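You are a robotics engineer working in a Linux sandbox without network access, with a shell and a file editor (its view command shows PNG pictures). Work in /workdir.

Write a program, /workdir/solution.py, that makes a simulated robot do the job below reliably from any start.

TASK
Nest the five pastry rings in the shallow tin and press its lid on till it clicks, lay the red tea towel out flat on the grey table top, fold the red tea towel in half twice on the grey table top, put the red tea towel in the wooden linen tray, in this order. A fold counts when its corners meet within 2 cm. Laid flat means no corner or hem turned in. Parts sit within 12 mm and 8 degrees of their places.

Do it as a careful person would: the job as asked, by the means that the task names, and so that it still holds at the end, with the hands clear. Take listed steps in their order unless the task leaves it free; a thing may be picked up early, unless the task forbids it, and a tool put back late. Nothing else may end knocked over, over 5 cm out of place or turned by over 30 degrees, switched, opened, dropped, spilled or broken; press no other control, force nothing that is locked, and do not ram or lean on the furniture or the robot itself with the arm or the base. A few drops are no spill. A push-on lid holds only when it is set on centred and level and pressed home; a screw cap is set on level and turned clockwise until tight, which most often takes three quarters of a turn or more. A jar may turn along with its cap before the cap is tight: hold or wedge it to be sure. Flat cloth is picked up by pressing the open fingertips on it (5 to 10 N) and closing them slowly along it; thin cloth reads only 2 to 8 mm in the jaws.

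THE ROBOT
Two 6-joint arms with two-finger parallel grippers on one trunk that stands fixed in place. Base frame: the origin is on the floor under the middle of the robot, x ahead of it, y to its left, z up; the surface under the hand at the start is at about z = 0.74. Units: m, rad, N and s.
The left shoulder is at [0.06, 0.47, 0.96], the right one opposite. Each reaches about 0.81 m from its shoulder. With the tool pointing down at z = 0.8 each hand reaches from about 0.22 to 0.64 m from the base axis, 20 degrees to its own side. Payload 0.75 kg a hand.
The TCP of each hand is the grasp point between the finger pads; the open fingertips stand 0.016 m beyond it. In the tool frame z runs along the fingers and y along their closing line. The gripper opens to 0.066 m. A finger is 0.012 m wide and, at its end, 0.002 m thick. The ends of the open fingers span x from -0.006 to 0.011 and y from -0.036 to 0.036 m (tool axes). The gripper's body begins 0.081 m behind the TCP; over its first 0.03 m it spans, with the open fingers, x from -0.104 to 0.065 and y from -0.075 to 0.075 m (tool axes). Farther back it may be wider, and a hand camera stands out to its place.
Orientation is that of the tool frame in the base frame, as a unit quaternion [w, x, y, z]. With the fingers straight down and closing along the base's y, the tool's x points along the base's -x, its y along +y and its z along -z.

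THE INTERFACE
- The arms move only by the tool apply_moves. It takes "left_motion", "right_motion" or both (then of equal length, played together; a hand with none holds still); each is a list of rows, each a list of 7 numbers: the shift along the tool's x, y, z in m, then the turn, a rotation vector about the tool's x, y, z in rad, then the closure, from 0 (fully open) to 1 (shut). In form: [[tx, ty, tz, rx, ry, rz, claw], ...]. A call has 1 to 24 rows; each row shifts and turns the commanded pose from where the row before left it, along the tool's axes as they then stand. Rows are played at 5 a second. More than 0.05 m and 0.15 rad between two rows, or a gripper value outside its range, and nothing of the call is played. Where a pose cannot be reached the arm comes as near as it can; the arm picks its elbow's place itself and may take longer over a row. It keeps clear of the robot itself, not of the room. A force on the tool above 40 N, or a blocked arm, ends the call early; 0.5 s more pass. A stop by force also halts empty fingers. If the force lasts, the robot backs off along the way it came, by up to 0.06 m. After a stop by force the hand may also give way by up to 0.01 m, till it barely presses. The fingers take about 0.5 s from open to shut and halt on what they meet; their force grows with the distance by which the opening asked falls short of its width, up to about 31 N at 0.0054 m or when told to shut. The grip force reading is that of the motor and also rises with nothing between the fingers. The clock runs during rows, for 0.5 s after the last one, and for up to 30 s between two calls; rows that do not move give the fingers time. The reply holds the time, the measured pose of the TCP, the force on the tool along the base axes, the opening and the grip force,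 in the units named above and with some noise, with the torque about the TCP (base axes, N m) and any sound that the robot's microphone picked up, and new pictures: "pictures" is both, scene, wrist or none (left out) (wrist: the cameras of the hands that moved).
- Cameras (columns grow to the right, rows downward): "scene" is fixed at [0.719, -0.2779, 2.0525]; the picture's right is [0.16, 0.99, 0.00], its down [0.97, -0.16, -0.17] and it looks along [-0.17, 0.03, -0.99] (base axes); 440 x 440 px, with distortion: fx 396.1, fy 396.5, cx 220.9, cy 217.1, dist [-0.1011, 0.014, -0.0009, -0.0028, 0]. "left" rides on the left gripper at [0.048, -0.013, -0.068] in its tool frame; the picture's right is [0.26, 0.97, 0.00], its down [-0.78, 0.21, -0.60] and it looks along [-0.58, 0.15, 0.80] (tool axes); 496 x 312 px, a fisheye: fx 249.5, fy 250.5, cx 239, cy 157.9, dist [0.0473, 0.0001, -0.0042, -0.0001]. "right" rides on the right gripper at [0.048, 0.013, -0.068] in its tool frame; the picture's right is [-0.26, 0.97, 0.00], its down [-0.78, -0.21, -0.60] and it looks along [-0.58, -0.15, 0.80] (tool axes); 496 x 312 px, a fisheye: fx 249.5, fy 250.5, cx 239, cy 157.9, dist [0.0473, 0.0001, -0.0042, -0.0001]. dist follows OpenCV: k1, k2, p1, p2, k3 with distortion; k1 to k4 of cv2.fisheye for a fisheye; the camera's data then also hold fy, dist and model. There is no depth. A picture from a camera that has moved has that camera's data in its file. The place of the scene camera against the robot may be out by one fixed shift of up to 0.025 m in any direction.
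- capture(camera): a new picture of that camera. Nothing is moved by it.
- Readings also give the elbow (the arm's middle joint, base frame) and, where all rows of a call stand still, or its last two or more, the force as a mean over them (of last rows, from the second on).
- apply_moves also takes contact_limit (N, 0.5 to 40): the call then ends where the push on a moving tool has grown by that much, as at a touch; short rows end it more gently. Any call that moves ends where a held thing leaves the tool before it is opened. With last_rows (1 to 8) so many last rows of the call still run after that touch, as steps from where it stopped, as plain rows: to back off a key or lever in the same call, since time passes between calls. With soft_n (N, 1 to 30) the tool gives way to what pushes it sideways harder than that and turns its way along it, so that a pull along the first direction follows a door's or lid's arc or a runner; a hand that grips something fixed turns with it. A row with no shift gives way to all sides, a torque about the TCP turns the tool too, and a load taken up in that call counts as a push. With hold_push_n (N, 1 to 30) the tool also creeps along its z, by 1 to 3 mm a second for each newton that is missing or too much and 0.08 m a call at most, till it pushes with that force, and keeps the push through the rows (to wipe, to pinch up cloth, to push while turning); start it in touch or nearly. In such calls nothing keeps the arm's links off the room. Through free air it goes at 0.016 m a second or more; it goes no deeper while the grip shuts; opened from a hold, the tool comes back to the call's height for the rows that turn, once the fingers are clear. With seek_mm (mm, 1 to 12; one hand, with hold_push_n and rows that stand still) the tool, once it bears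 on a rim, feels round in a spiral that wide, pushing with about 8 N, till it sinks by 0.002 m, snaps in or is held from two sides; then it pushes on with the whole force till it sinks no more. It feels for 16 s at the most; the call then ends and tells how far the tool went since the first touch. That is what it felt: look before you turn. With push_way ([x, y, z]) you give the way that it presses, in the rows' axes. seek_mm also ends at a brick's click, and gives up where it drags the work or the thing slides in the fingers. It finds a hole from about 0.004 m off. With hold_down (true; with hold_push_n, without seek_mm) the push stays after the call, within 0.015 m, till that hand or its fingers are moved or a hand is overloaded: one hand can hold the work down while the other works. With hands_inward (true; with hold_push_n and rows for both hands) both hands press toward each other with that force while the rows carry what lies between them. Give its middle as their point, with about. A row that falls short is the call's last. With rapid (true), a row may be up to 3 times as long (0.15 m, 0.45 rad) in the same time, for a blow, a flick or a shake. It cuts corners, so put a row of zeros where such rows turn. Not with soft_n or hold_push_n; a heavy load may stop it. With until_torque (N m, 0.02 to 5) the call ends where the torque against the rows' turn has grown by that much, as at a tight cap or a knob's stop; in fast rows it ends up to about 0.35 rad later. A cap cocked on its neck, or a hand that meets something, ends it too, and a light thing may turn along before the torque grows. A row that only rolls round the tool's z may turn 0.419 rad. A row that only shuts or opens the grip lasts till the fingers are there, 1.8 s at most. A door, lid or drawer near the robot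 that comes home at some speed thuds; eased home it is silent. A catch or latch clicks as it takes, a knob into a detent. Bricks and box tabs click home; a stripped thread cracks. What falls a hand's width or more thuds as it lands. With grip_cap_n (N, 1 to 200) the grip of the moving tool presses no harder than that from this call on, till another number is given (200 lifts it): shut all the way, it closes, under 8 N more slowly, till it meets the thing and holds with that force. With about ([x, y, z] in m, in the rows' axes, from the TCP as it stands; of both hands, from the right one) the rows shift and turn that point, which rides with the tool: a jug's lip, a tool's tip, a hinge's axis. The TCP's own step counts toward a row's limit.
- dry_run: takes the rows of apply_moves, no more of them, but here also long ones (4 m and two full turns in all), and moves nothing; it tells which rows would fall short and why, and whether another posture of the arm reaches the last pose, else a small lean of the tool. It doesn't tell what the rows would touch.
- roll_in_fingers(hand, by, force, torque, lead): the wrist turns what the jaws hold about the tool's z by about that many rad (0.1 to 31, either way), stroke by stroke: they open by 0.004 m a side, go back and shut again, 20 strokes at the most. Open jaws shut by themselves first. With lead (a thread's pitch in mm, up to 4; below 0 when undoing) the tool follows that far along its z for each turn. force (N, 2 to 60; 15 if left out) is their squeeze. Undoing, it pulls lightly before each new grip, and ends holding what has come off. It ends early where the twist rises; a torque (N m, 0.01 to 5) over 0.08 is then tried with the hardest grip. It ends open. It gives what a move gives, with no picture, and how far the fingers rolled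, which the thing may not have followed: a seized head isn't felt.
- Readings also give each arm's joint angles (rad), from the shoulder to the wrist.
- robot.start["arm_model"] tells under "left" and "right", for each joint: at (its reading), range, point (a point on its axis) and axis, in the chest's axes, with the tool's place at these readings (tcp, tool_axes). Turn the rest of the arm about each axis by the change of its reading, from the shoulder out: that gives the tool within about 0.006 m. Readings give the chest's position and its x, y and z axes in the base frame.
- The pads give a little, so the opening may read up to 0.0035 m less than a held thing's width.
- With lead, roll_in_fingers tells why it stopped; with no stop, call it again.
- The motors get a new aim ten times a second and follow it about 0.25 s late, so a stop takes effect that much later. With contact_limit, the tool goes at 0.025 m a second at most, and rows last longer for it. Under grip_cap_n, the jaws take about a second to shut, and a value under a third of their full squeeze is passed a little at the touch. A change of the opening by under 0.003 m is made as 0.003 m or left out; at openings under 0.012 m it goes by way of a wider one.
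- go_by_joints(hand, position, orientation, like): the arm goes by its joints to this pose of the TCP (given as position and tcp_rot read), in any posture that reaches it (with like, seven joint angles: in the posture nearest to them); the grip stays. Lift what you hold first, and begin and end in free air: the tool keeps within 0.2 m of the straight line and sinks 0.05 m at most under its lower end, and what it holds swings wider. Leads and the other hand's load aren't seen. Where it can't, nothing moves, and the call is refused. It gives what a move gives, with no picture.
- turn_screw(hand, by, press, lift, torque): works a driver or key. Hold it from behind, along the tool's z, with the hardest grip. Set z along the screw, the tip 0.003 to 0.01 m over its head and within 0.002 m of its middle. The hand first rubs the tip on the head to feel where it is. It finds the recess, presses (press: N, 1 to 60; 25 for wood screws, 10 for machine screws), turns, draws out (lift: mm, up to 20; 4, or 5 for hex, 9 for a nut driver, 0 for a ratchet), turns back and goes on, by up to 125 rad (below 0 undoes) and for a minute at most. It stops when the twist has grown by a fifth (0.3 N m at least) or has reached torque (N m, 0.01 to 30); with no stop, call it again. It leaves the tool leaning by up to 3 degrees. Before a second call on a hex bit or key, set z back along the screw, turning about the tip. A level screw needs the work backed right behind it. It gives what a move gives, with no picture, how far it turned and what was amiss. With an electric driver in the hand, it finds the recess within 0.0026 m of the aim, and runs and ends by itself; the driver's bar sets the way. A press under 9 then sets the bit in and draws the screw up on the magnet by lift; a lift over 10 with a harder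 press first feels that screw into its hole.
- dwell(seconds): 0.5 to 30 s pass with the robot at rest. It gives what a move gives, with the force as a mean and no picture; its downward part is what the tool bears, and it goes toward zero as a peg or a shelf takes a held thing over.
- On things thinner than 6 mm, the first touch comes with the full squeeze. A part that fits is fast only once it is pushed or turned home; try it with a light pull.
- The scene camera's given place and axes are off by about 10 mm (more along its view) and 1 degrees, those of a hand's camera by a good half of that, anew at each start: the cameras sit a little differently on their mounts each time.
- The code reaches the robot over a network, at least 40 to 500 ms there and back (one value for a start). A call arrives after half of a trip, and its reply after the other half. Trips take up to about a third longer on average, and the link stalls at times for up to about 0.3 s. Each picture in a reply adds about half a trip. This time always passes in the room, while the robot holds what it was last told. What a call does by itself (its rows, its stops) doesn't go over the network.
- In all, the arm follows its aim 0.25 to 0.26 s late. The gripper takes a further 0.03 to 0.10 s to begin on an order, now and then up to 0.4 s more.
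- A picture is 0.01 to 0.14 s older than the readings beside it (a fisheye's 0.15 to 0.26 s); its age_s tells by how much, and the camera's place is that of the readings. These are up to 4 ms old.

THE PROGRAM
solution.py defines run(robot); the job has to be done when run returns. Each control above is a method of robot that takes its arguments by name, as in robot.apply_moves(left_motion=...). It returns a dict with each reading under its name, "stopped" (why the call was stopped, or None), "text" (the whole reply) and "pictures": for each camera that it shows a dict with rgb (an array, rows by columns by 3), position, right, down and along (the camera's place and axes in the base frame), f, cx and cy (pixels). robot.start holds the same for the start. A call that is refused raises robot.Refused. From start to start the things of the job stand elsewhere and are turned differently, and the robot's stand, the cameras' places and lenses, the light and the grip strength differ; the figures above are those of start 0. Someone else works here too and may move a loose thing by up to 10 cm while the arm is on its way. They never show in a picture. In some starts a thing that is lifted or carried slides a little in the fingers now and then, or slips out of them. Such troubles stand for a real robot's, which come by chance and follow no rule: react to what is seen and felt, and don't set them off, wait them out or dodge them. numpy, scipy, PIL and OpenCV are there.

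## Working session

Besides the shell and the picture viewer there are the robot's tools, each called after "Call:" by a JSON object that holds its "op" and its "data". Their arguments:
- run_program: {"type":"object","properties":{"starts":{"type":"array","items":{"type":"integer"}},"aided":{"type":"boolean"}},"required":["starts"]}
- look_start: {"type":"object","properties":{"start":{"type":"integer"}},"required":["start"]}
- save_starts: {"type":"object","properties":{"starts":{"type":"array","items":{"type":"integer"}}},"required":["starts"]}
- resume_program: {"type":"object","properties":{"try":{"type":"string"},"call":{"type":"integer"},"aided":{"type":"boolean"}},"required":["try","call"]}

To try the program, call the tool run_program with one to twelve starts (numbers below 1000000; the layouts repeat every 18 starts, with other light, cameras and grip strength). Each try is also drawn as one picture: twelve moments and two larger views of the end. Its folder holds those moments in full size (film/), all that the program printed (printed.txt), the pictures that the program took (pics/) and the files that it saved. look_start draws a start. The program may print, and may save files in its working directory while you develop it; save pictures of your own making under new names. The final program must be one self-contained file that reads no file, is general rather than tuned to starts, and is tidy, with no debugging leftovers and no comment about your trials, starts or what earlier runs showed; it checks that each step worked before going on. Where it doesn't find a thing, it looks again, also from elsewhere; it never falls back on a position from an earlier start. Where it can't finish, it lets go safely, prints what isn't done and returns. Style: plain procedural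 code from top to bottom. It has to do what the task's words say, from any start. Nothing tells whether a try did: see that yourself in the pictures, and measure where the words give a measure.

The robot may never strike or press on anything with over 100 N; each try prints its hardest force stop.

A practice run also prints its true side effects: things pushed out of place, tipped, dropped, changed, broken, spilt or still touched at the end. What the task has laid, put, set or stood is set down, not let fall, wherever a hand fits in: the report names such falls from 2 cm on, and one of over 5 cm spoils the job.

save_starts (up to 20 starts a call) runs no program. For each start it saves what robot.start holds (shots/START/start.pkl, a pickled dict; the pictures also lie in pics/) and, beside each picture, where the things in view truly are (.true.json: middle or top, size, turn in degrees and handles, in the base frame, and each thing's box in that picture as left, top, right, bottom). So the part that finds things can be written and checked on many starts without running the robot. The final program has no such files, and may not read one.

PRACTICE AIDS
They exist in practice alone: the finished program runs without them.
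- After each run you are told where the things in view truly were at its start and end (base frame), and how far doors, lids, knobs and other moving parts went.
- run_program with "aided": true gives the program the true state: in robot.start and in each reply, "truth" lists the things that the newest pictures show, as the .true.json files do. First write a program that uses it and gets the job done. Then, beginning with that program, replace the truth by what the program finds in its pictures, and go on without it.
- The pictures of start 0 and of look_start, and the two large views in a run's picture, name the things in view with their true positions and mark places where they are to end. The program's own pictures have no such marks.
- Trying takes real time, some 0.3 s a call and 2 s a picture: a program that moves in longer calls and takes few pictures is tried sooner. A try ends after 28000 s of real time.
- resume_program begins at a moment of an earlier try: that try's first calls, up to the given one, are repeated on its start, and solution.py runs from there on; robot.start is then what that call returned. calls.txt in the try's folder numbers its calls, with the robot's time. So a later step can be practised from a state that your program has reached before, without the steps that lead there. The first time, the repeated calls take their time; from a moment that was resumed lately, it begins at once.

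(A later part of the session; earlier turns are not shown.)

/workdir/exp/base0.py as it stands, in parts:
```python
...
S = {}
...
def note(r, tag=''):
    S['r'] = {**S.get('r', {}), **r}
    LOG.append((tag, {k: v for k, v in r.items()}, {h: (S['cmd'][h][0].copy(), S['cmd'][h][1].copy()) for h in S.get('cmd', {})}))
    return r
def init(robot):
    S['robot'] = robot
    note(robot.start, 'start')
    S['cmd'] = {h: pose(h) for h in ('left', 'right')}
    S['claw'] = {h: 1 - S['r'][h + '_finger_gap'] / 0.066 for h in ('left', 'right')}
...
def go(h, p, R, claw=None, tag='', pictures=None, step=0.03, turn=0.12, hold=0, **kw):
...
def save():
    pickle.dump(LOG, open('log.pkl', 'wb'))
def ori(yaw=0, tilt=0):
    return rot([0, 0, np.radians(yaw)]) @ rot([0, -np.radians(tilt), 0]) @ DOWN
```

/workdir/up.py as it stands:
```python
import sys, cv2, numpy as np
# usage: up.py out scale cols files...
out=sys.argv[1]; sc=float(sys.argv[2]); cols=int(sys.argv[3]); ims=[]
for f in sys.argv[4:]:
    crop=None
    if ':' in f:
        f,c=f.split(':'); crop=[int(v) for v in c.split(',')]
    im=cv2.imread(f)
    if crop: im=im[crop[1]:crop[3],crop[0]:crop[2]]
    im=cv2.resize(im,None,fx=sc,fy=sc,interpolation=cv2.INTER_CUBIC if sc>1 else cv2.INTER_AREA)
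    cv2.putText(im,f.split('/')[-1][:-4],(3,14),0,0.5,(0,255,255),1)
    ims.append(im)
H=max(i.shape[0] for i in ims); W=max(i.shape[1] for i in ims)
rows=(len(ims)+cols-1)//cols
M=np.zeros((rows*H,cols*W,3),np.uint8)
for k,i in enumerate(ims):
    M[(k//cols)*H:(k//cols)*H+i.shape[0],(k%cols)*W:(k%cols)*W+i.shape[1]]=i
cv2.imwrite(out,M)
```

View /workdir/v/a.png

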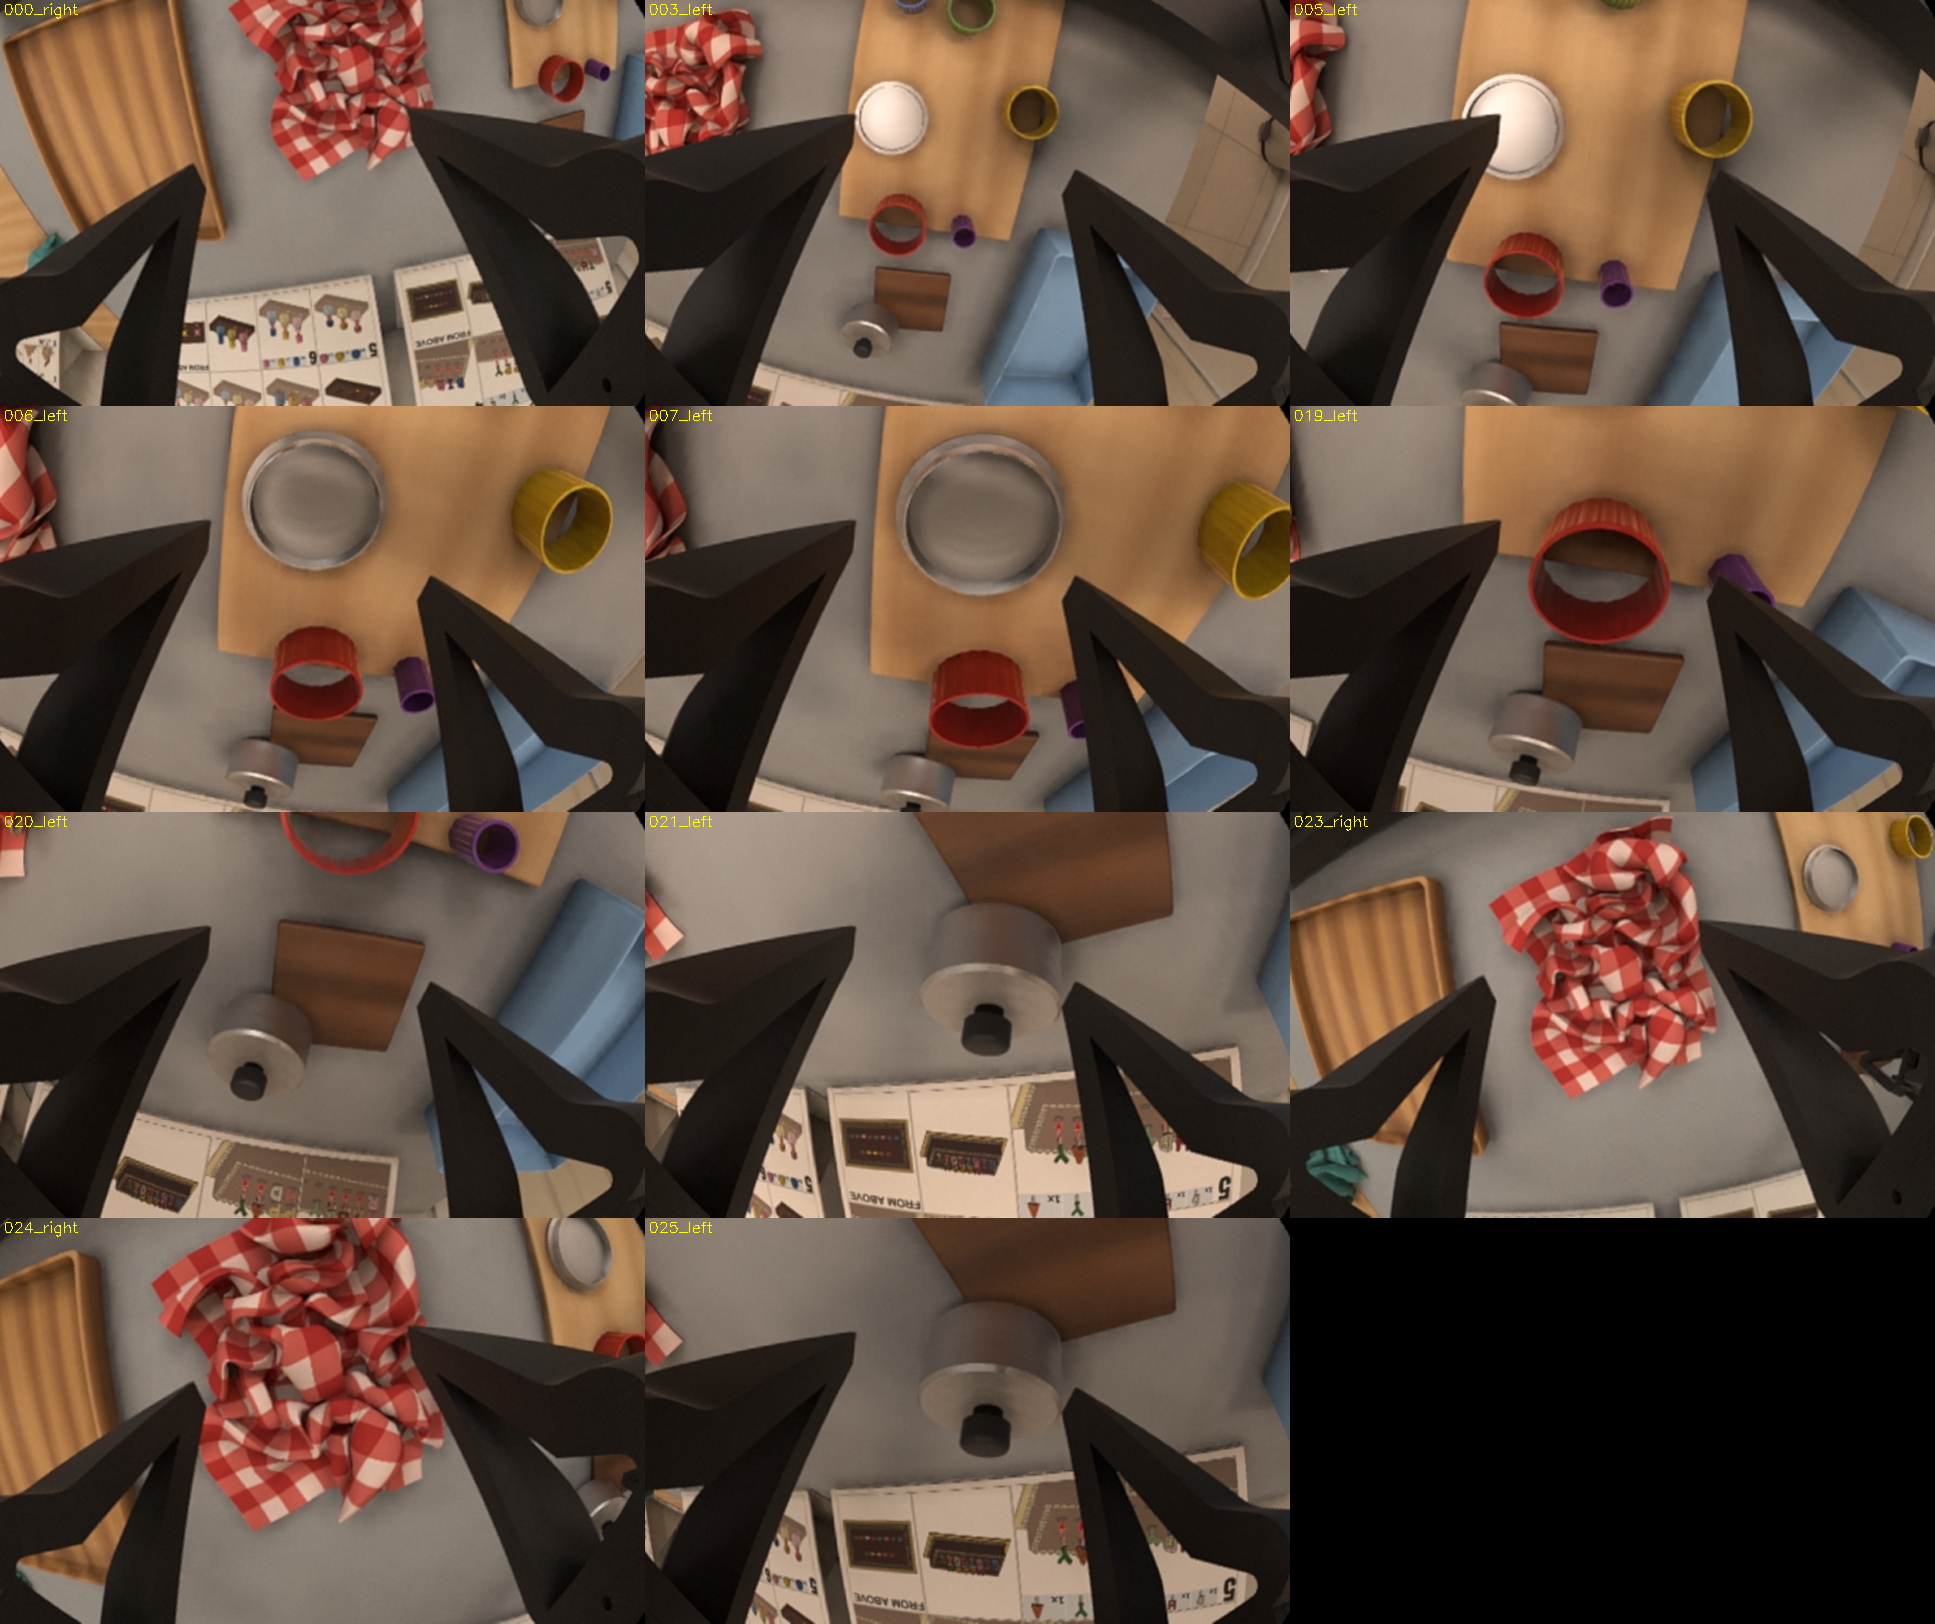

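```bash
cd /workdir; cat > cam.py <<'E'
import numpy as np, cv2, pickle
from scipy.spatial.transform import Rotation as Rot
def camR(c): return np.array([c['right'],c['down'],c['along']],float).T
def proj(c,P,R=None,t=None):
    R=camR(c) if R is None else R; t=np.array(c['position']) if t is None else t
    q=(np.asarray(P,float)-t)@R
    d=c['dist']
    if c['model']=='fisheye':
        r=np.hypot(q[...,0],q[...,1]); th=np.arctan2(r,q[...,2]); t2=th*th
        s=th*(1+t2*(d[0]+t2*(d[1]+t2*(d[2]+t2*d[3]))))/np.maximum(r,1e-12)
        return np.stack([c['f']*s*q[...,0]+c['cx'],c['fy']*s*q[...,1]+c['cy']],-1)
    x=q[...,0]/q[...,2]; y=q[...,1]/q[...,2]; r2=x*x+y*y
    k=1+r2*(d[0]+r2*(d[1]+r2*d[4]))
    return np.stack([c['f']*(x*k+2*d[2]*x*y+d[3]*(r2+2*x*x))+c['cx'],c['fy']*(y*k+d[2]*(r2+2*y*y)+2*d[3]*x*y)+c['cy']],-1)
def circle(c,r,n=48):
    a=np.linspace(0,2*np.pi,n)
    return np.array(c)+np.stack([r*np.cos(a),r*np.sin(a),0*a],-1)
def draw(im,uv,col,sc):
    cv2.polylines(im,[np.round(((uv+0.5)*sc-0.5)*16).astype(np.int32)],False,col,1,cv2.LINE_AA,4)
E
cat > t1.py <<'E'
from cam import *
import json
L=pickle.load(open('runs/004_start0/log.pkl','rb'))
ims=[]
def ov(c,things):
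    im=cv2.resize(c['rgb'][:,:,::-1],None,fx=1.3,fy=1.3,interpolation=cv2.INTER_CUBIC)
    for t in things:
        if 'ring' in t['name'] or 'shallow' in t['name']:
            for z in t['foot_top_z']:
                draw(im,proj(c,circle([*t['centre'][:2],z],t['size'][0]/2)),(0,255,0),1.3)
        if 'board' in t['name']:
            a=np.radians(t['yaw']); M=np.array([[np.cos(a),-np.sin(a)],[np.sin(a),np.cos(a)]])
            q=np.array([[1,1],[1,-1],[-1,-1],[-1,1],[1,1]])*np.array(t['size'][:2])/2@M.T+t['centre'][:2]
            q=np.concatenate([np.linspace(q[i],q[i+1],20) for i in range(4)])
            draw(im,proj(c,np.c_[q,np.full(len(q),0.752)]),(255,255,0),1.3)
    return im
th=L[0][1]['truth']
for tag,r,cmd in L:
    c=r.get('pictures',{}).get('left')
    if c and tag in('a','b','c2'): ims.append(ov(c,th))
for s in [2,3,4,6,7,9]:
    d=pickle.load(open(f'shots/{s}/start.pkl','rb'))
    ims.append(ov(d['pictures']['left'],json.load(open(f'shots/{s}/pics/000_scene.true.json'))['things']))
cv2.imwrite('v/a.png',np.vstack([np.hstack(ims[i:i+3]) for i in (0,3,6)]))
# camera mount in tool
for s in range(6):
    d=pickle.load(open(f'shots/{s}/start.pkl','rb'))
    for h in ('left','right'):
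        w,x,y,z=d[h+'_tcp_rot']; R=Rot.from_quat([x,y,z,w]).as_matrix(); c=d['pictures'][h]
        print(s,h,np.round(R.T@(c['position']-d[h+'_position'])*1000,1),np.round(Rot.from_matrix(R.T@camR(c)).as_rotvec(degrees=True),2),c['f'],c['cx'],c['cy'],c['dist'])
E
python3 t1.py
```

```text
0 left [ 48.1 -12.8 -68.3] [-31.19 -23.93  72.3 ] 249.5 239.0 157.9 [ 0.0473  0.0001 -0.0042 -0.0001]
0 right [ 47.4  13.5 -67.4] [-25.72 -33.32 100.71] 249.5 239.0 157.9 [ 0.0473  0.0001 -0.0042 -0.0001]
1 left [ 47.1 -13.3 -68.2] [-31.15 -23.97  72.4 ] 249.5 239.0 157.9 [ 0.0473  0.0001 -0.0042 -0.0001]
1 right [ 48.7  12.8 -67.1] [-25.72 -33.41 100.78] 249.5 239.0 157.9 [ 0.0473  0.0001 -0.0042 -0.0001]
2 left [ 48.2 -13.2 -68.6] [-31.24 -23.86  72.46] 249.5 239.0 157.9 [ 0.0473  0.0001 -0.0042 -0.0001]
2 right [ 48.   13.6 -67.2] [-25.73 -33.3  100.84] 249.5 239.0 157.9 [ 0.0473  0.0001 -0.0042 -0.0001]
3 left [ 47.9 -13.3 -68.4] [-31.21 -24.03  72.32] 249.5 239.0 157.9 [ 0.0473  0.0001 -0.0042 -0.0001]
3 right [ 48.3  13.4 -67.4] [-25.82 -33.44 100.79] 249.5 239.0 157.9 [ 0.0473  0.0001 -0.0042 -0.0001]
4 left [ 48.1 -12.  -68.4] [-31.14 -23.93  72.41] 249.5 239.0 157.9 [ 0.0473  0.0001 -0.0042 -0.0001]
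4 right [ 46.7  13.1 -67.5] [-25.65 -33.19 100.86] 249.5 239.0 157.9 [ 0.0473  0.0001 -0.0042 -0.0001]
5 left [ 48.1 -12.9 -68.4] [-31.01 -23.95  72.45] 249.5 239.0 157.9 [ 0.0473  0.0001 -0.0042 -0.0001]
5 right [ 47.8  13.3 -67.3] [-25.57 -33.28 100.9 ] 249.5 239.0 157.9 [ 0.0473  0.0001 -0.0042 -0.0001]
```

View /workdir/v/a.png

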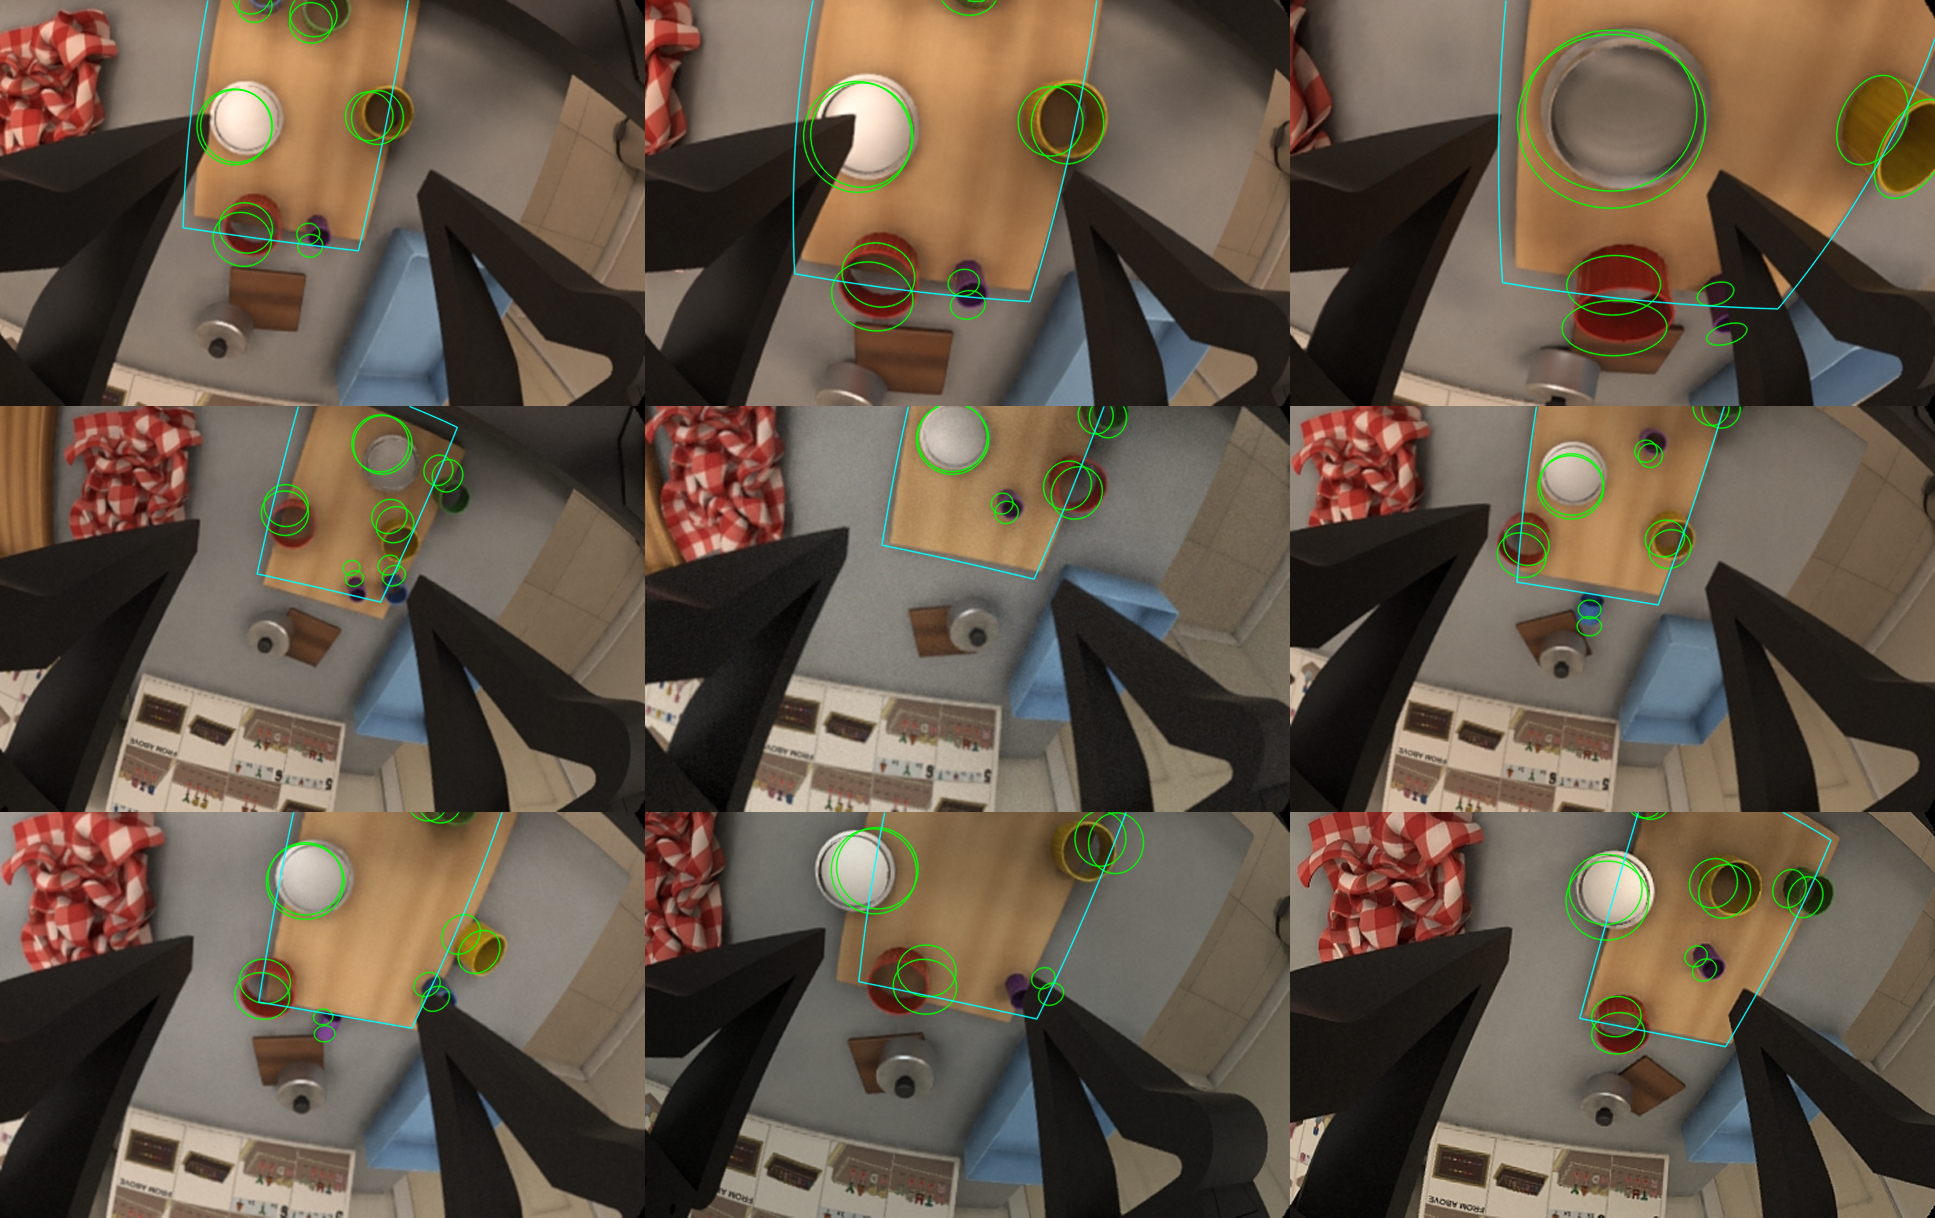

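```bash
cd /workdir; cat > t2.py <<'E'
from cam import *
np.set_printoptions(precision=4,suppress=True,linewidth=200)
L=pickle.load(open('runs/004_start0/log.pkl','rb'))
am=L[0][1]['arm_model']
print(L[1][1].keys())
def fk(h,q):
    m=am[h]; R=np.eye(3); t=np.zeros(3); ax=[];pt=[]
    for a,p,q0,qi in zip(m['axis'],m['point'],m['at'],q):
        a=np.array(a);p=np.array(p)
        if not a.any(): continue
        a=a/np.linalg.norm(a)
        ax.append(R@a); pt.append(R@p+t)
        Ri=Rot.from_rotvec(a*(qi-q0)).as_matrix()
        t=t+R@(p-Ri@p); R=R@Ri
    P=R@m['tcp']+t
    J=np.array([np.r_[np.cross(a,P-p),a] for a,p in zip(ax,pt)]).T
    return P+[0,0,0.96],R@np.array(m['tool_axes']).T,J
for h in am:
    P,R,J=fk(h,np.zeros(7)); print(h,P,R,J,sep='\n')
A=[];B=[]
for tag,r,cmd in L[1:]:
    h='left'
    q=r[h+'_joint angles']; P,R,J=fk(h,q)
    w,x,y,z=r[h+'_tcp_rot']; Rm=Rot.from_quat([x,y,z,w]).as_matrix()
    e=np.r_[cmd[h][0]-r[h+'_position'],Rot.from_matrix(cmd[h][1]@Rm.T).as_rotvec()]
    dq=np.linalg.solve(J,e); tau=J.T@np.r_[r[h+'_contact_force'],r[h+'_ft_torque']]
    print(tag,((P-r[h+'_position'])*1000).round(1),(dq*1000).round(1),tau.round(2))
E
python3 t2.py
```

```text
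dict_keys(['stopped', 'text', 'clock', 'left_position', 'left_tcp_rot', 'left_contact_force', 'left_mean force', 'left_ft_torque', 'left_finger_gap', 'left_grip_force', 'left_joint angles', 'left_elbow', 'right_position', 'right_tcp_rot', 'right_contact_force', 'right_mean force', 'right_ft_torque', 'right_finger_gap', 'right_grip_force', 'right_joint angles', 'right_elbow', "left joints allow a turn about the tool's z of", 'chest position', 'chest axes', 'truth', 'pictures'])
left
[0.1196 0.47   1.7597]
[[ 1.      0.0007 -0.0008]
 [-0.0008  1.      0.    ]
 [ 0.0008  0.      1.    ]]
[[-0.      0.7997  0.4997 -0.      0.1998 -0.    ]
 [-0.0596 -0.0001 -0.0001 -0.0001 -0.      0.0001]
 [-0.     -0.0596  0.      0.      0.     -0.    ]
 [ 0.      0.0001  0.0001 -0.      0.      0.    ]
 [ 0.      1.      1.     -0.0001  1.     -0.    ]
 [-1.      0.     -0.     -1.     -0.0001 -1.    ]]
right
[ 0.1195 -0.47    1.7597]
[[ 1.     -0.0009 -0.0009]
 [ 0.0009  1.     -0.    ]
 [ 0.0009  0.0001  1.    ]]
[[ 0.      0.7997  0.4997  0.      0.1997 -0.    ]
 [ 0.0595  0.      0.     -0.0002  0.     -0.0001]
 [-0.     -0.0595  0.0001 -0.      0.0001 -0.    ]
 [ 0.     -0.     -0.      0.     -0.0001 -0.0001]
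 [ 0.      1.      1.     -0.      1.     -0.    ]
 [ 1.      0.     -0.      1.     -0.      1.    ]]
zero [ 0.1  0.4 -0. ] [-0.1  0.7 -1.2  1.8  1.4  0.4] [ 0.26 -0.04 -0.15  0.13 -0.16 -0.02]
zero [ 0.1  0.4 -0. ] [-0.1  0.7 -1.2  1.8  1.4  0.4] [-0.21 -0.27 -0.04 -0.06  0.11 -0.03]
a [ 0.   0.  -0.5] [ 1.2  7.4  8.4 -2.2  0.3 -6.9] [ 0.11 -1.21 -0.89  0.17 -0.    0.12]
a0 [-0.5 -0.  -0.2] [ 1.1  7.7  3.7 -3.8  3.  -6.1] [-0.13 -1.04 -1.    0.11 -0.18  0.15]
b [ 0.2  0.  -0.1] [ 0.3  8.6 10.2 -0.6 -4.  -6.5] [-0.   -1.44 -1.32  0.24 -0.25  0.08]
c [0.2 0.3 0.1] [  3.    6.6   3.2  -9.8 -11.1   7.3] [ 0.5   0.43  2.25  0.17  1.53 -0.06]
c2 [ 0.6 -0.2  0.2] [  2.1   6.9  14.4  -4.7 -12.    6.4] [-0.2  -1.53 -1.36 -0.1  -0.39 -0.1 ]
s [0.3 0.3 0.1] [-0.9  4.   8.9 -5.8 -9.1  4. ] [ 0.35 -0.03  1.3   0.16  0.93  0.  ]
s [ 0.3  0.5 -0. ] [-4.1  6.6  0.6 -6.4 -6.1  1.1] [0.05 0.19 2.46 0.07 1.67 0.02]
s [-0.5  0.6 -0.7] [-6.   6.9 -2.1 -7.  -6.6 -2.5] [0.31 0.57 3.02 0.24 1.99 0.12]
s [-0.2 -0.5  0.2] [-5.6  5.3 -0.9 -7.  -6.1 -4.2] [-0.22  0.85  3.11  0.05  1.92  0.13]
s [-0.5 -0.3  0.1] [ -2.5   1.1   7.5  -5.6 -12.   -1.7] [ 0.22 -0.24  0.97  0.16  0.87  0.06]
s [-0.3 -0.5  0.3] [ 1.  -2.2 13.1 -6.4 -9.9  2.2] [ 0.33 -0.69 -1.63  0.15 -0.89 -0.02]
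s [-0.4 -0.6  0.1] [ 4.5 -4.5 13.2 -6.4 -7.7  5.8] [ 0.06 -1.07 -1.95  0.02 -0.99 -0.04]
s [-0.7 -0.4  0.2] [ 8.  -9.5 15.4 -5.7 -9.4  6.8] [-0.17 -0.79 -2.24 -0.08 -1.31 -0.06]
c [-0.2 -0.7  0.5] [  7.9 -22.3   1.8  -6.7  -5.8   7. ] [-0.03  1.67  1.13 -0.11  0.15 -0.13]
d [-0.3  0.1 -0.8] [-1.6  8.1 -7.8 -6.2 -3.1 -5.2] [0.29 1.   3.28 0.15 2.21 0.14]
e [-0.5 -0.5 -0.8] [-1.8  5.5 -8.1 -8.1 -3.8 -7. ] [0.91 1.16 3.37 0.32 3.09 0.13]
f [-0.6 -0.1  0.6] [ -5.8 -25.7   9.6  -4.5  -6.4 -16.6] [ 0.17  0.03 -3.39  0.18 -2.76  0.14]
g [-0.4 -0.5  0.5] [   10.5   967.1 -1892.2  -144.1  1243.2   732.5] [ 0.19  0.73 -2.57  0.21 -2.34  0.14]
g [ 0.4  0.7 -0.3] [   10.8   967.9 -1892.5  -144.2  1242.9   732.7] [-0.18 -0.   -2.86  0.09 -2.28  0.14]
```

```bash
cd /workdir; cat > exp/e2.py <<'E'
def corners():
    r = S['robot'].capture(camera='scene')
    for t in r['truth']:
        if 'towel' in t['name']:
            print('  towel', t['own_corners'], t['lies_open'], t['top_z'])
            return np.array(t['own_corners'])
def pinch(h, xy, yaw, tilt=0, gap=0.04, press=0.015):
    R = ori(yaw, tilt)
    go(h, [*xy, 0.84], R, claw=1 - gap / 0.066, tag='over', step=0.045)
    go(h, [*xy, 0.765], R, tag='near', pictures='wrist', hold=2)
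    go(h, [*xy, 0.756 - press], R, tag='press', step=0.01, hold=2)
    c0 = S['claw'][h]
    rows = [[0, 0, 0, 0, 0, 0, float(c)] for c in np.linspace(c0, 1, 8)] + [[0, 0, 0, 0, 0, 0, 1.0]] * 2
    S['claw'][h] = 1
    r = note(S['robot'].apply_moves(**{h + '_motion': rows}, pictures='wrist'))
    print('closed', r[h + '_position'], r[h + '_finger_gap'], r[h + '_grip_force'], r[h + '_contact_force'])
    go(h, [*xy, 0.80], R, tag='lift', step=0.02, pictures='wrist')
    return R
def run(robot):
    init(robot)
    go('left', [0.3, 0.25, 1.05], ori(0, 0), tag='park', step=0.045)
    h = 'right'
    C = corners()
    m = C.mean(0)
    for k, to in ((1, (0.22, -0.30)), (2, (0.62, -0.30)), (3, (0.60, -0.04))):
        d = (m - C[k])[:2]; d /= np.linalg.norm(d)
        xy = C[k][:2] + 0.02 * d
        az = np.degrees(np.arctan2(xy[1] + 0.47, xy[0] - 0.06))
        tilt = 0 if k < 3 else 25
        R = pinch(h, xy, az, tilt)
        go(h, [*to, 0.80], R, tag='drag', step=0.02, pictures='both')
        go(h, [*to, 0.765], R, tag='down', step=0.02)
        go(h, [*to, 0.765], R, claw=0.5, tag='open', hold=2)
        go(h, [*to, 0.86], R, tag='up', step=0.03)
        C = corners()
    go(h, [0.40, -0.17, 1.0], ori(0, -20), claw=0, tag='look', pictures='both', step=0.045)
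    save()
E
cat exp/base0.py exp/e2.py > solution.py
```

```text
(no output)
```

Call:
{"op": "run_program", "data": {"starts": [0], "aided": true}}

```text
start 0: the program ran to its end; ended at 66 s after 33 calls; force stops 0; side effects: none; picture: runs/005_start0/film.png
truly, at the start (base frame, m): shallow tin middle [0.339, 0.064, 0.759], turned 12.0 degrees; purple pastry ring middle [0.43, 0.159, 0.767], turned 83.0 degrees; blue pastry ring middle [0.223, 0.054, 0.767], turned -85.0 degrees; green pastry ring middle [0.226, 0.109, 0.767], turned 100.0 degrees; yellow pastry ring middle [0.298, 0.187, 0.767], turned 65.0 degrees; red pastry ring middle [0.439, 0.094, 0.767], turned 114.0 degrees; deep tin lid middle [0.594, 0.084, 0.772], turned 84.0 degrees; red tea towel middle [0.387, -0.171, 0.757], its own corners [[0.265, -0.097, 0.77], [0.3, -0.291, 0.741], [0.528, -0.259, 0.755], [0.511, -0.104, 0.741]], 25% lying open; grey table top top [0.548, -0.173, 0.74], turned -90.0 degrees; linen tray top [0.399, -0.49, 0.746], turned -100.0 degrees; pastry board middle [0.311, 0.111, 0.746], turned -85.0 degrees; wooden linen tray middle [0.399, -0.49, 0.757], turned -100.0 degrees; wooden coaster middle [0.548, 0.128, 0.744], turned -83.0 degrees
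truly, at the end (base frame, m): shallow tin middle [0.339, 0.064, 0.759], turned 12.0 degrees; purple pastry ring middle [0.43, 0.159, 0.767], turned 83.0 degrees; blue pastry ring middle [0.223, 0.054, 0.767], turned -85.0 degrees; green pastry ring middle [0.226, 0.109, 0.767], turned 100.0 degrees; yellow pastry ring middle [0.298, 0.187, 0.767], turned 65.0 degrees; red pastry ring middle [0.439, 0.094, 0.767], turned 114.0 degrees; deep tin lid middle [0.594, 0.084, 0.772], turned 84.0 degrees; red tea towel middle [0.403, -0.197, 0.751], its own corners [[0.253, -0.078, 0.746], [0.19, -0.327, 0.741], [0.647, -0.32, 0.744], [0.535, -0.081, 0.741]], 56% lying open; grey table top top [0.548, -0.173, 0.74], turned -90.0 degrees; linen tray top [0.399, -0.49, 0.746], turned -100.0 degrees; pastry board middle [0.311, 0.111, 0.746], turned -85.0 degrees; blue washing tub middle [0.536, 0.331, 0.772], turned -89.0 degrees; wooden linen tray middle [0.399, -0.49, 0.757], turned -100.0 degrees; wooden coaster middle [0.548, 0.128, 0.744], turned -83.0 degrees
d [ 0.516 -0.251  0.84 ] err [-3.7  0.3  0.9] [0.2 0.3 0. ] F [-9.2, -4.4, 1.0] gap 0.0396 0.1 
near right clk 28.2 real 3.4 cmd [ 0.516 -0.251  0.765] err [2.8 3.2 4.5] [ 0.4 -0.3  0. ] F [2.0, 1.0, 2.5] gap 0.0396 0.1 
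press right clk 29.9 real 3.3 cmd [ 0.516 -0.251  0.741] err [ 5.4  4.5 16.9] [ 0.8 -1.   0. ] F [-9.1, -3.9, 17.7] gap 0.0396 0.0 
closed [0.5245, -0.2452, 0.7583] 0.002 31.2 [-2.3, -0.8, 15.3]
lift right clk 34.6 real 5.4 cmd [ 0.516 -0.251  0.8  ] err [ -3.1   0.1 -11. ] [-0.4  1.3  0. ] F [3.4, 1.3, -4.3] gap 0.002 31.3 
drag right clk 36.6 real 7.5 cmd [ 0.62 -0.3   0.8 ] err [-2.   2.8 -2. ] [ 0.1  0.6 -0.2] F [-17.8, -4.4, 1.6] gap 0.002 31.2 
down right clk 37.7 real 3.0 cmd [ 0.62  -0.3    0.765] err [2.2 4.  3.3] [ 0.2 -0.1 -0.1] F [0.0, 0.7, 3.1] gap 0.002 30.9 
open right clk 39.2 real 3.6 cmd [ 0.62  -0.3    0.765] err [ 0.2  3.5 -0.1] [ 0.3  0.4 -0.2] F [-12.8, -4.1, 2.4] gap 0.033 0.0 
up right clk 40.6 real 2.5 cmd [ 0.62 -0.3   0.86] err [ -4.4   2.2 -19.1] [-0.4  2.4 -0.2] F [-0.1, 1.2, -3.9] gap 0.033 0.0 
  towel [[0.253, -0.078, 0.746], [0.19, -0.327, 0.741], [0.647, -0.319, 0.745], [0.535, -0.084, 0.743]] 0.55 0.786
over right clk 42.8 real 1.9 cmd [ 0.519 -0.096  0.84 ] err [ -2.1   1.3 -10.8] [-0.7  1.1  0.3] F [10.6, 7.8, -4.0] gap 0.0399 0.1 
near right clk 44.5 real 3.1 cmd [ 0.519 -0.096  0.765] err [1.2 3.9 3.5] [0.1 0.1 0.1] F [-0.9, -0.5, 3.1] gap 0.0399 0.0 
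press right clk 46.2 real 3.7 cmd [ 0.519 -0.096  0.741] err [ 5.6  7.3 17.7] [ 1.2 -1.2  0.2] F [-8.2, -5.6, 12.9] gap 0.0399 0.1 
closed [0.5292, -0.0889, 0.7593] 0.0 22.9 [-0.1, -0.5, 10.9]
lift right clk 56.6 real 3.4 cmd [ 0.519 -0.096  0.8  ] err [  0.6  -0.5 -11.9] [-0.6  0.5  0. ] F [9.3, 7.9, -5.4] gap 0.0 22.7 
drag right clk 58.3 real 2.3 cmd [ 0.6  -0.04  0.8 ] err [-6.7 -1.2 -1.6] [-0.3  0.3 -0.1] F [-16.1, -11.4, 1.3] gap 0.0 22.9 
down right clk 59.5 real 0.7 cmd [ 0.6   -0.04   0.765] err [-5.7 -1.2 13.7] [ 0.1 -0.3 -0.2] F [2.3, 2.3, 2.6] gap 0.0 22.5 
open right clk 61.4 real 1.0 cmd [ 0.6   -0.04   0.765] err [-6.  -1.  13.4] [ 0.2 -0.  -0.1] F [-3.4, -1.6, 0.1] gap 0.033 0.1 
up right clk 63.1 real 1.0 cmd [ 0.6  -0.04  0.86] err [-11.6  -5.5 -11.3] [-0.8  1.2 -0.1] F [0.2, 1.3, -4.4] gap 0.033 0.0 
  towel [[0.253, -0.078, 0.746], [0.19, -0.327, 0.741], [0.647, -0.32, 0.744], [0.535, -0.081, 0.741]] 0.56 0.786
look right clk 65.7 real 2.5 cmd [ 0.4  -0.17  1.  ] err [-4.3 -3.2  0. ] [-0.1 -0.3  0.5] F [11.9, 9.2, 2.4] gap 0.066 0.1
```

```bash
cd /workdir; d=$(ls -d runs/*/ | tail -1); cat $d/printed.txt | cut -c1-170 | head -24; python3 up.py v/a.png 1 4 $(ls $d/pics/*right.png | tail -n +2) $(ls $d/pics/*scene.png | tail -n 3 | sed 's/$/:0,40,440,352/')
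```

```text
park left clk 1.6 real 1.8 cmd [0.3  0.25 1.05] err [ 0.3 -2.2 -0.7] [-0.2  0.3  0.1] F [4.5, -6.4, 2.3] gap 0.066 0.1 
  towel [[0.265, -0.097, 0.77], [0.3, -0.291, 0.741], [0.528, -0.259, 0.755], [0.511, -0.104, 0.741]] 0.25 0.796
over right clk 3.7 real 1.6 cmd [ 0.314 -0.277  0.84 ] err [2.7 3.5 5.4] [ 0.6 -0.7  0.1] F [1.1, 1.3, 3.0] gap 0.0399 0.1 
near right clk 5.3 real 2.6 cmd [ 0.314 -0.277  0.765] err [3.9 4.5 4.3] [ 0.6 -0.7  0.2] F [0.8, 1.2, 2.6] gap 0.0399 0.0 
press right clk 7.2 real 4.2 cmd [ 0.314 -0.277  0.741] err [ 7.2  7.1 16.4] [ 1.4 -1.6  0.1] F [-8.4, -5.6, 33.8] gap 0.0399 0.1 
closed [0.3225, -0.2653, 0.7576] 0.0066 12.5 [-6.5, -2.3, 31.0]
lift right clk 17.4 real 5.7 cmd [ 0.314 -0.277  0.8  ] err [-3.  -0.1 -2.8] [-0.5  0.7  0.3] F [0.3, 0.7, -4.3] gap 0.0017 30.8 
drag right clk 19.2 real 5.7 cmd [ 0.22 -0.3   0.8 ] err [4.6 1.7 1.2] [-0.1 -0.   0.1] F [4.7, 3.5, -3.5] gap 0.0017 31.0 
down right clk 20.5 real 3.5 cmd [ 0.22  -0.3    0.765] err [7.  4.7 5.7] [ 0.9 -1.   0.1] F [1.3, -1.0, 13.1] gap 0.0017 30.7 
open right clk 22.8 real 5.9 cmd [ 0.22  -0.3    0.765] err [6.7 3.7 3.7] [ 0.6 -1.1  0.4] F [1.2, -0.5, 0.0] gap 0.0327 0.0 
up right clk 24.2 real 2.7 cmd [ 0.22 -0.3   0.86] err [-1.3 -2.7 -3.1] [-0.2 -0.1 -0.3] F [-0.9, -1.6, -5.0] gap 0.0327 0.0 
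  towel [[0.253, -0.078, 0.747], [0.197, -0.329, 0.741], [0.533, -0.261, 0.752], [0.511, -0.104, 0.741]] 0.37 0.796
over right clk 26.5 real 2.1 cmd [ 0.516 -0.251  0.84 ] err [-3.7  0.3  0.9] [0.2 0.3 0. ] F [-9.2, -4.4, 1.0] gap 0.0396 0.1 
near right clk 28.2 real 3.4 cmd [ 0.516 -0.251  0.765] err [2.8 3.2 4.5] [ 0.4 -0.3  0. ] F [2.0, 1.0, 2.5] gap 0.0396 0.1 
press right clk 29.9 real 3.3 cmd [ 0.516 -0.251  0.741] err [ 5.4  4.5 16.9] [ 0.8 -1.   0. ] F [-9.1, -3.9, 17.7] gap 0.0396 0.0 
closed [0.5245, -0.2452, 0.7583] 0.002 31.2 [-2.3, -0.8, 15.3]
lift right clk 34.6 real 5.4 cmd [ 0.516 -0.251  0.8  ] err [ -3.1   0.1 -11. ] [-0.4  1.3  0. ] F [3.4, 1.3, -4.3] gap 0.002 31.3 
drag right clk 36.6 real 7.5 cmd [ 0.62 -0.3   0.8 ] err [-2.   2.8 -2. ] [ 0.1  0.6 -0.2] F [-17.8, -4.4, 1.6] gap 0.002 31.2 
down right clk 37.7 real 3.0 cmd [ 0.62  -0.3    0.765] err [2.2 4.  3.3] [ 0.2 -0.1 -0.1] F [0.0, 0.7, 3.1] gap 0.002 30.9 
open right clk 39.2 real 3.6 cmd [ 0.62  -0.3    0.765] err [ 0.2  3.5 -0.1] [ 0.3  0.4 -0.2] F [-12.8, -4.1, 2.4] gap 0.033 0.0 
up right clk 40.6 real 2.5 cmd [ 0.62 -0.3   0.86] err [ -4.4   2.2 -19.1] [-0.4  2.4 -0.2] F [-0.1, 1.2, -3.9] gap 0.033 0.0 
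  towel [[0.253, -0.078, 0.746], [0.19, -0.327, 0.741], [0.647, -0.319, 0.745], [0.535, -0.084, 0.743]] 0.55 0.786
over right clk 42.8 real 1.9 cmd [ 0.519 -0.096  0.84 ] err [ -2.1   1.3 -10.8] [-0.7  1.1  0.3] F [10.6, 7.8, -4.0] gap 0.0399 0.1 
near right clk 44.5 real 3.1 cmd [ 0.519 -0.096  0.765] err [1.2 3.9 3.5] [0.1 0.1 0.1] F [-0.9, -0.5, 3.1] gap 0.0399 0.0 
```

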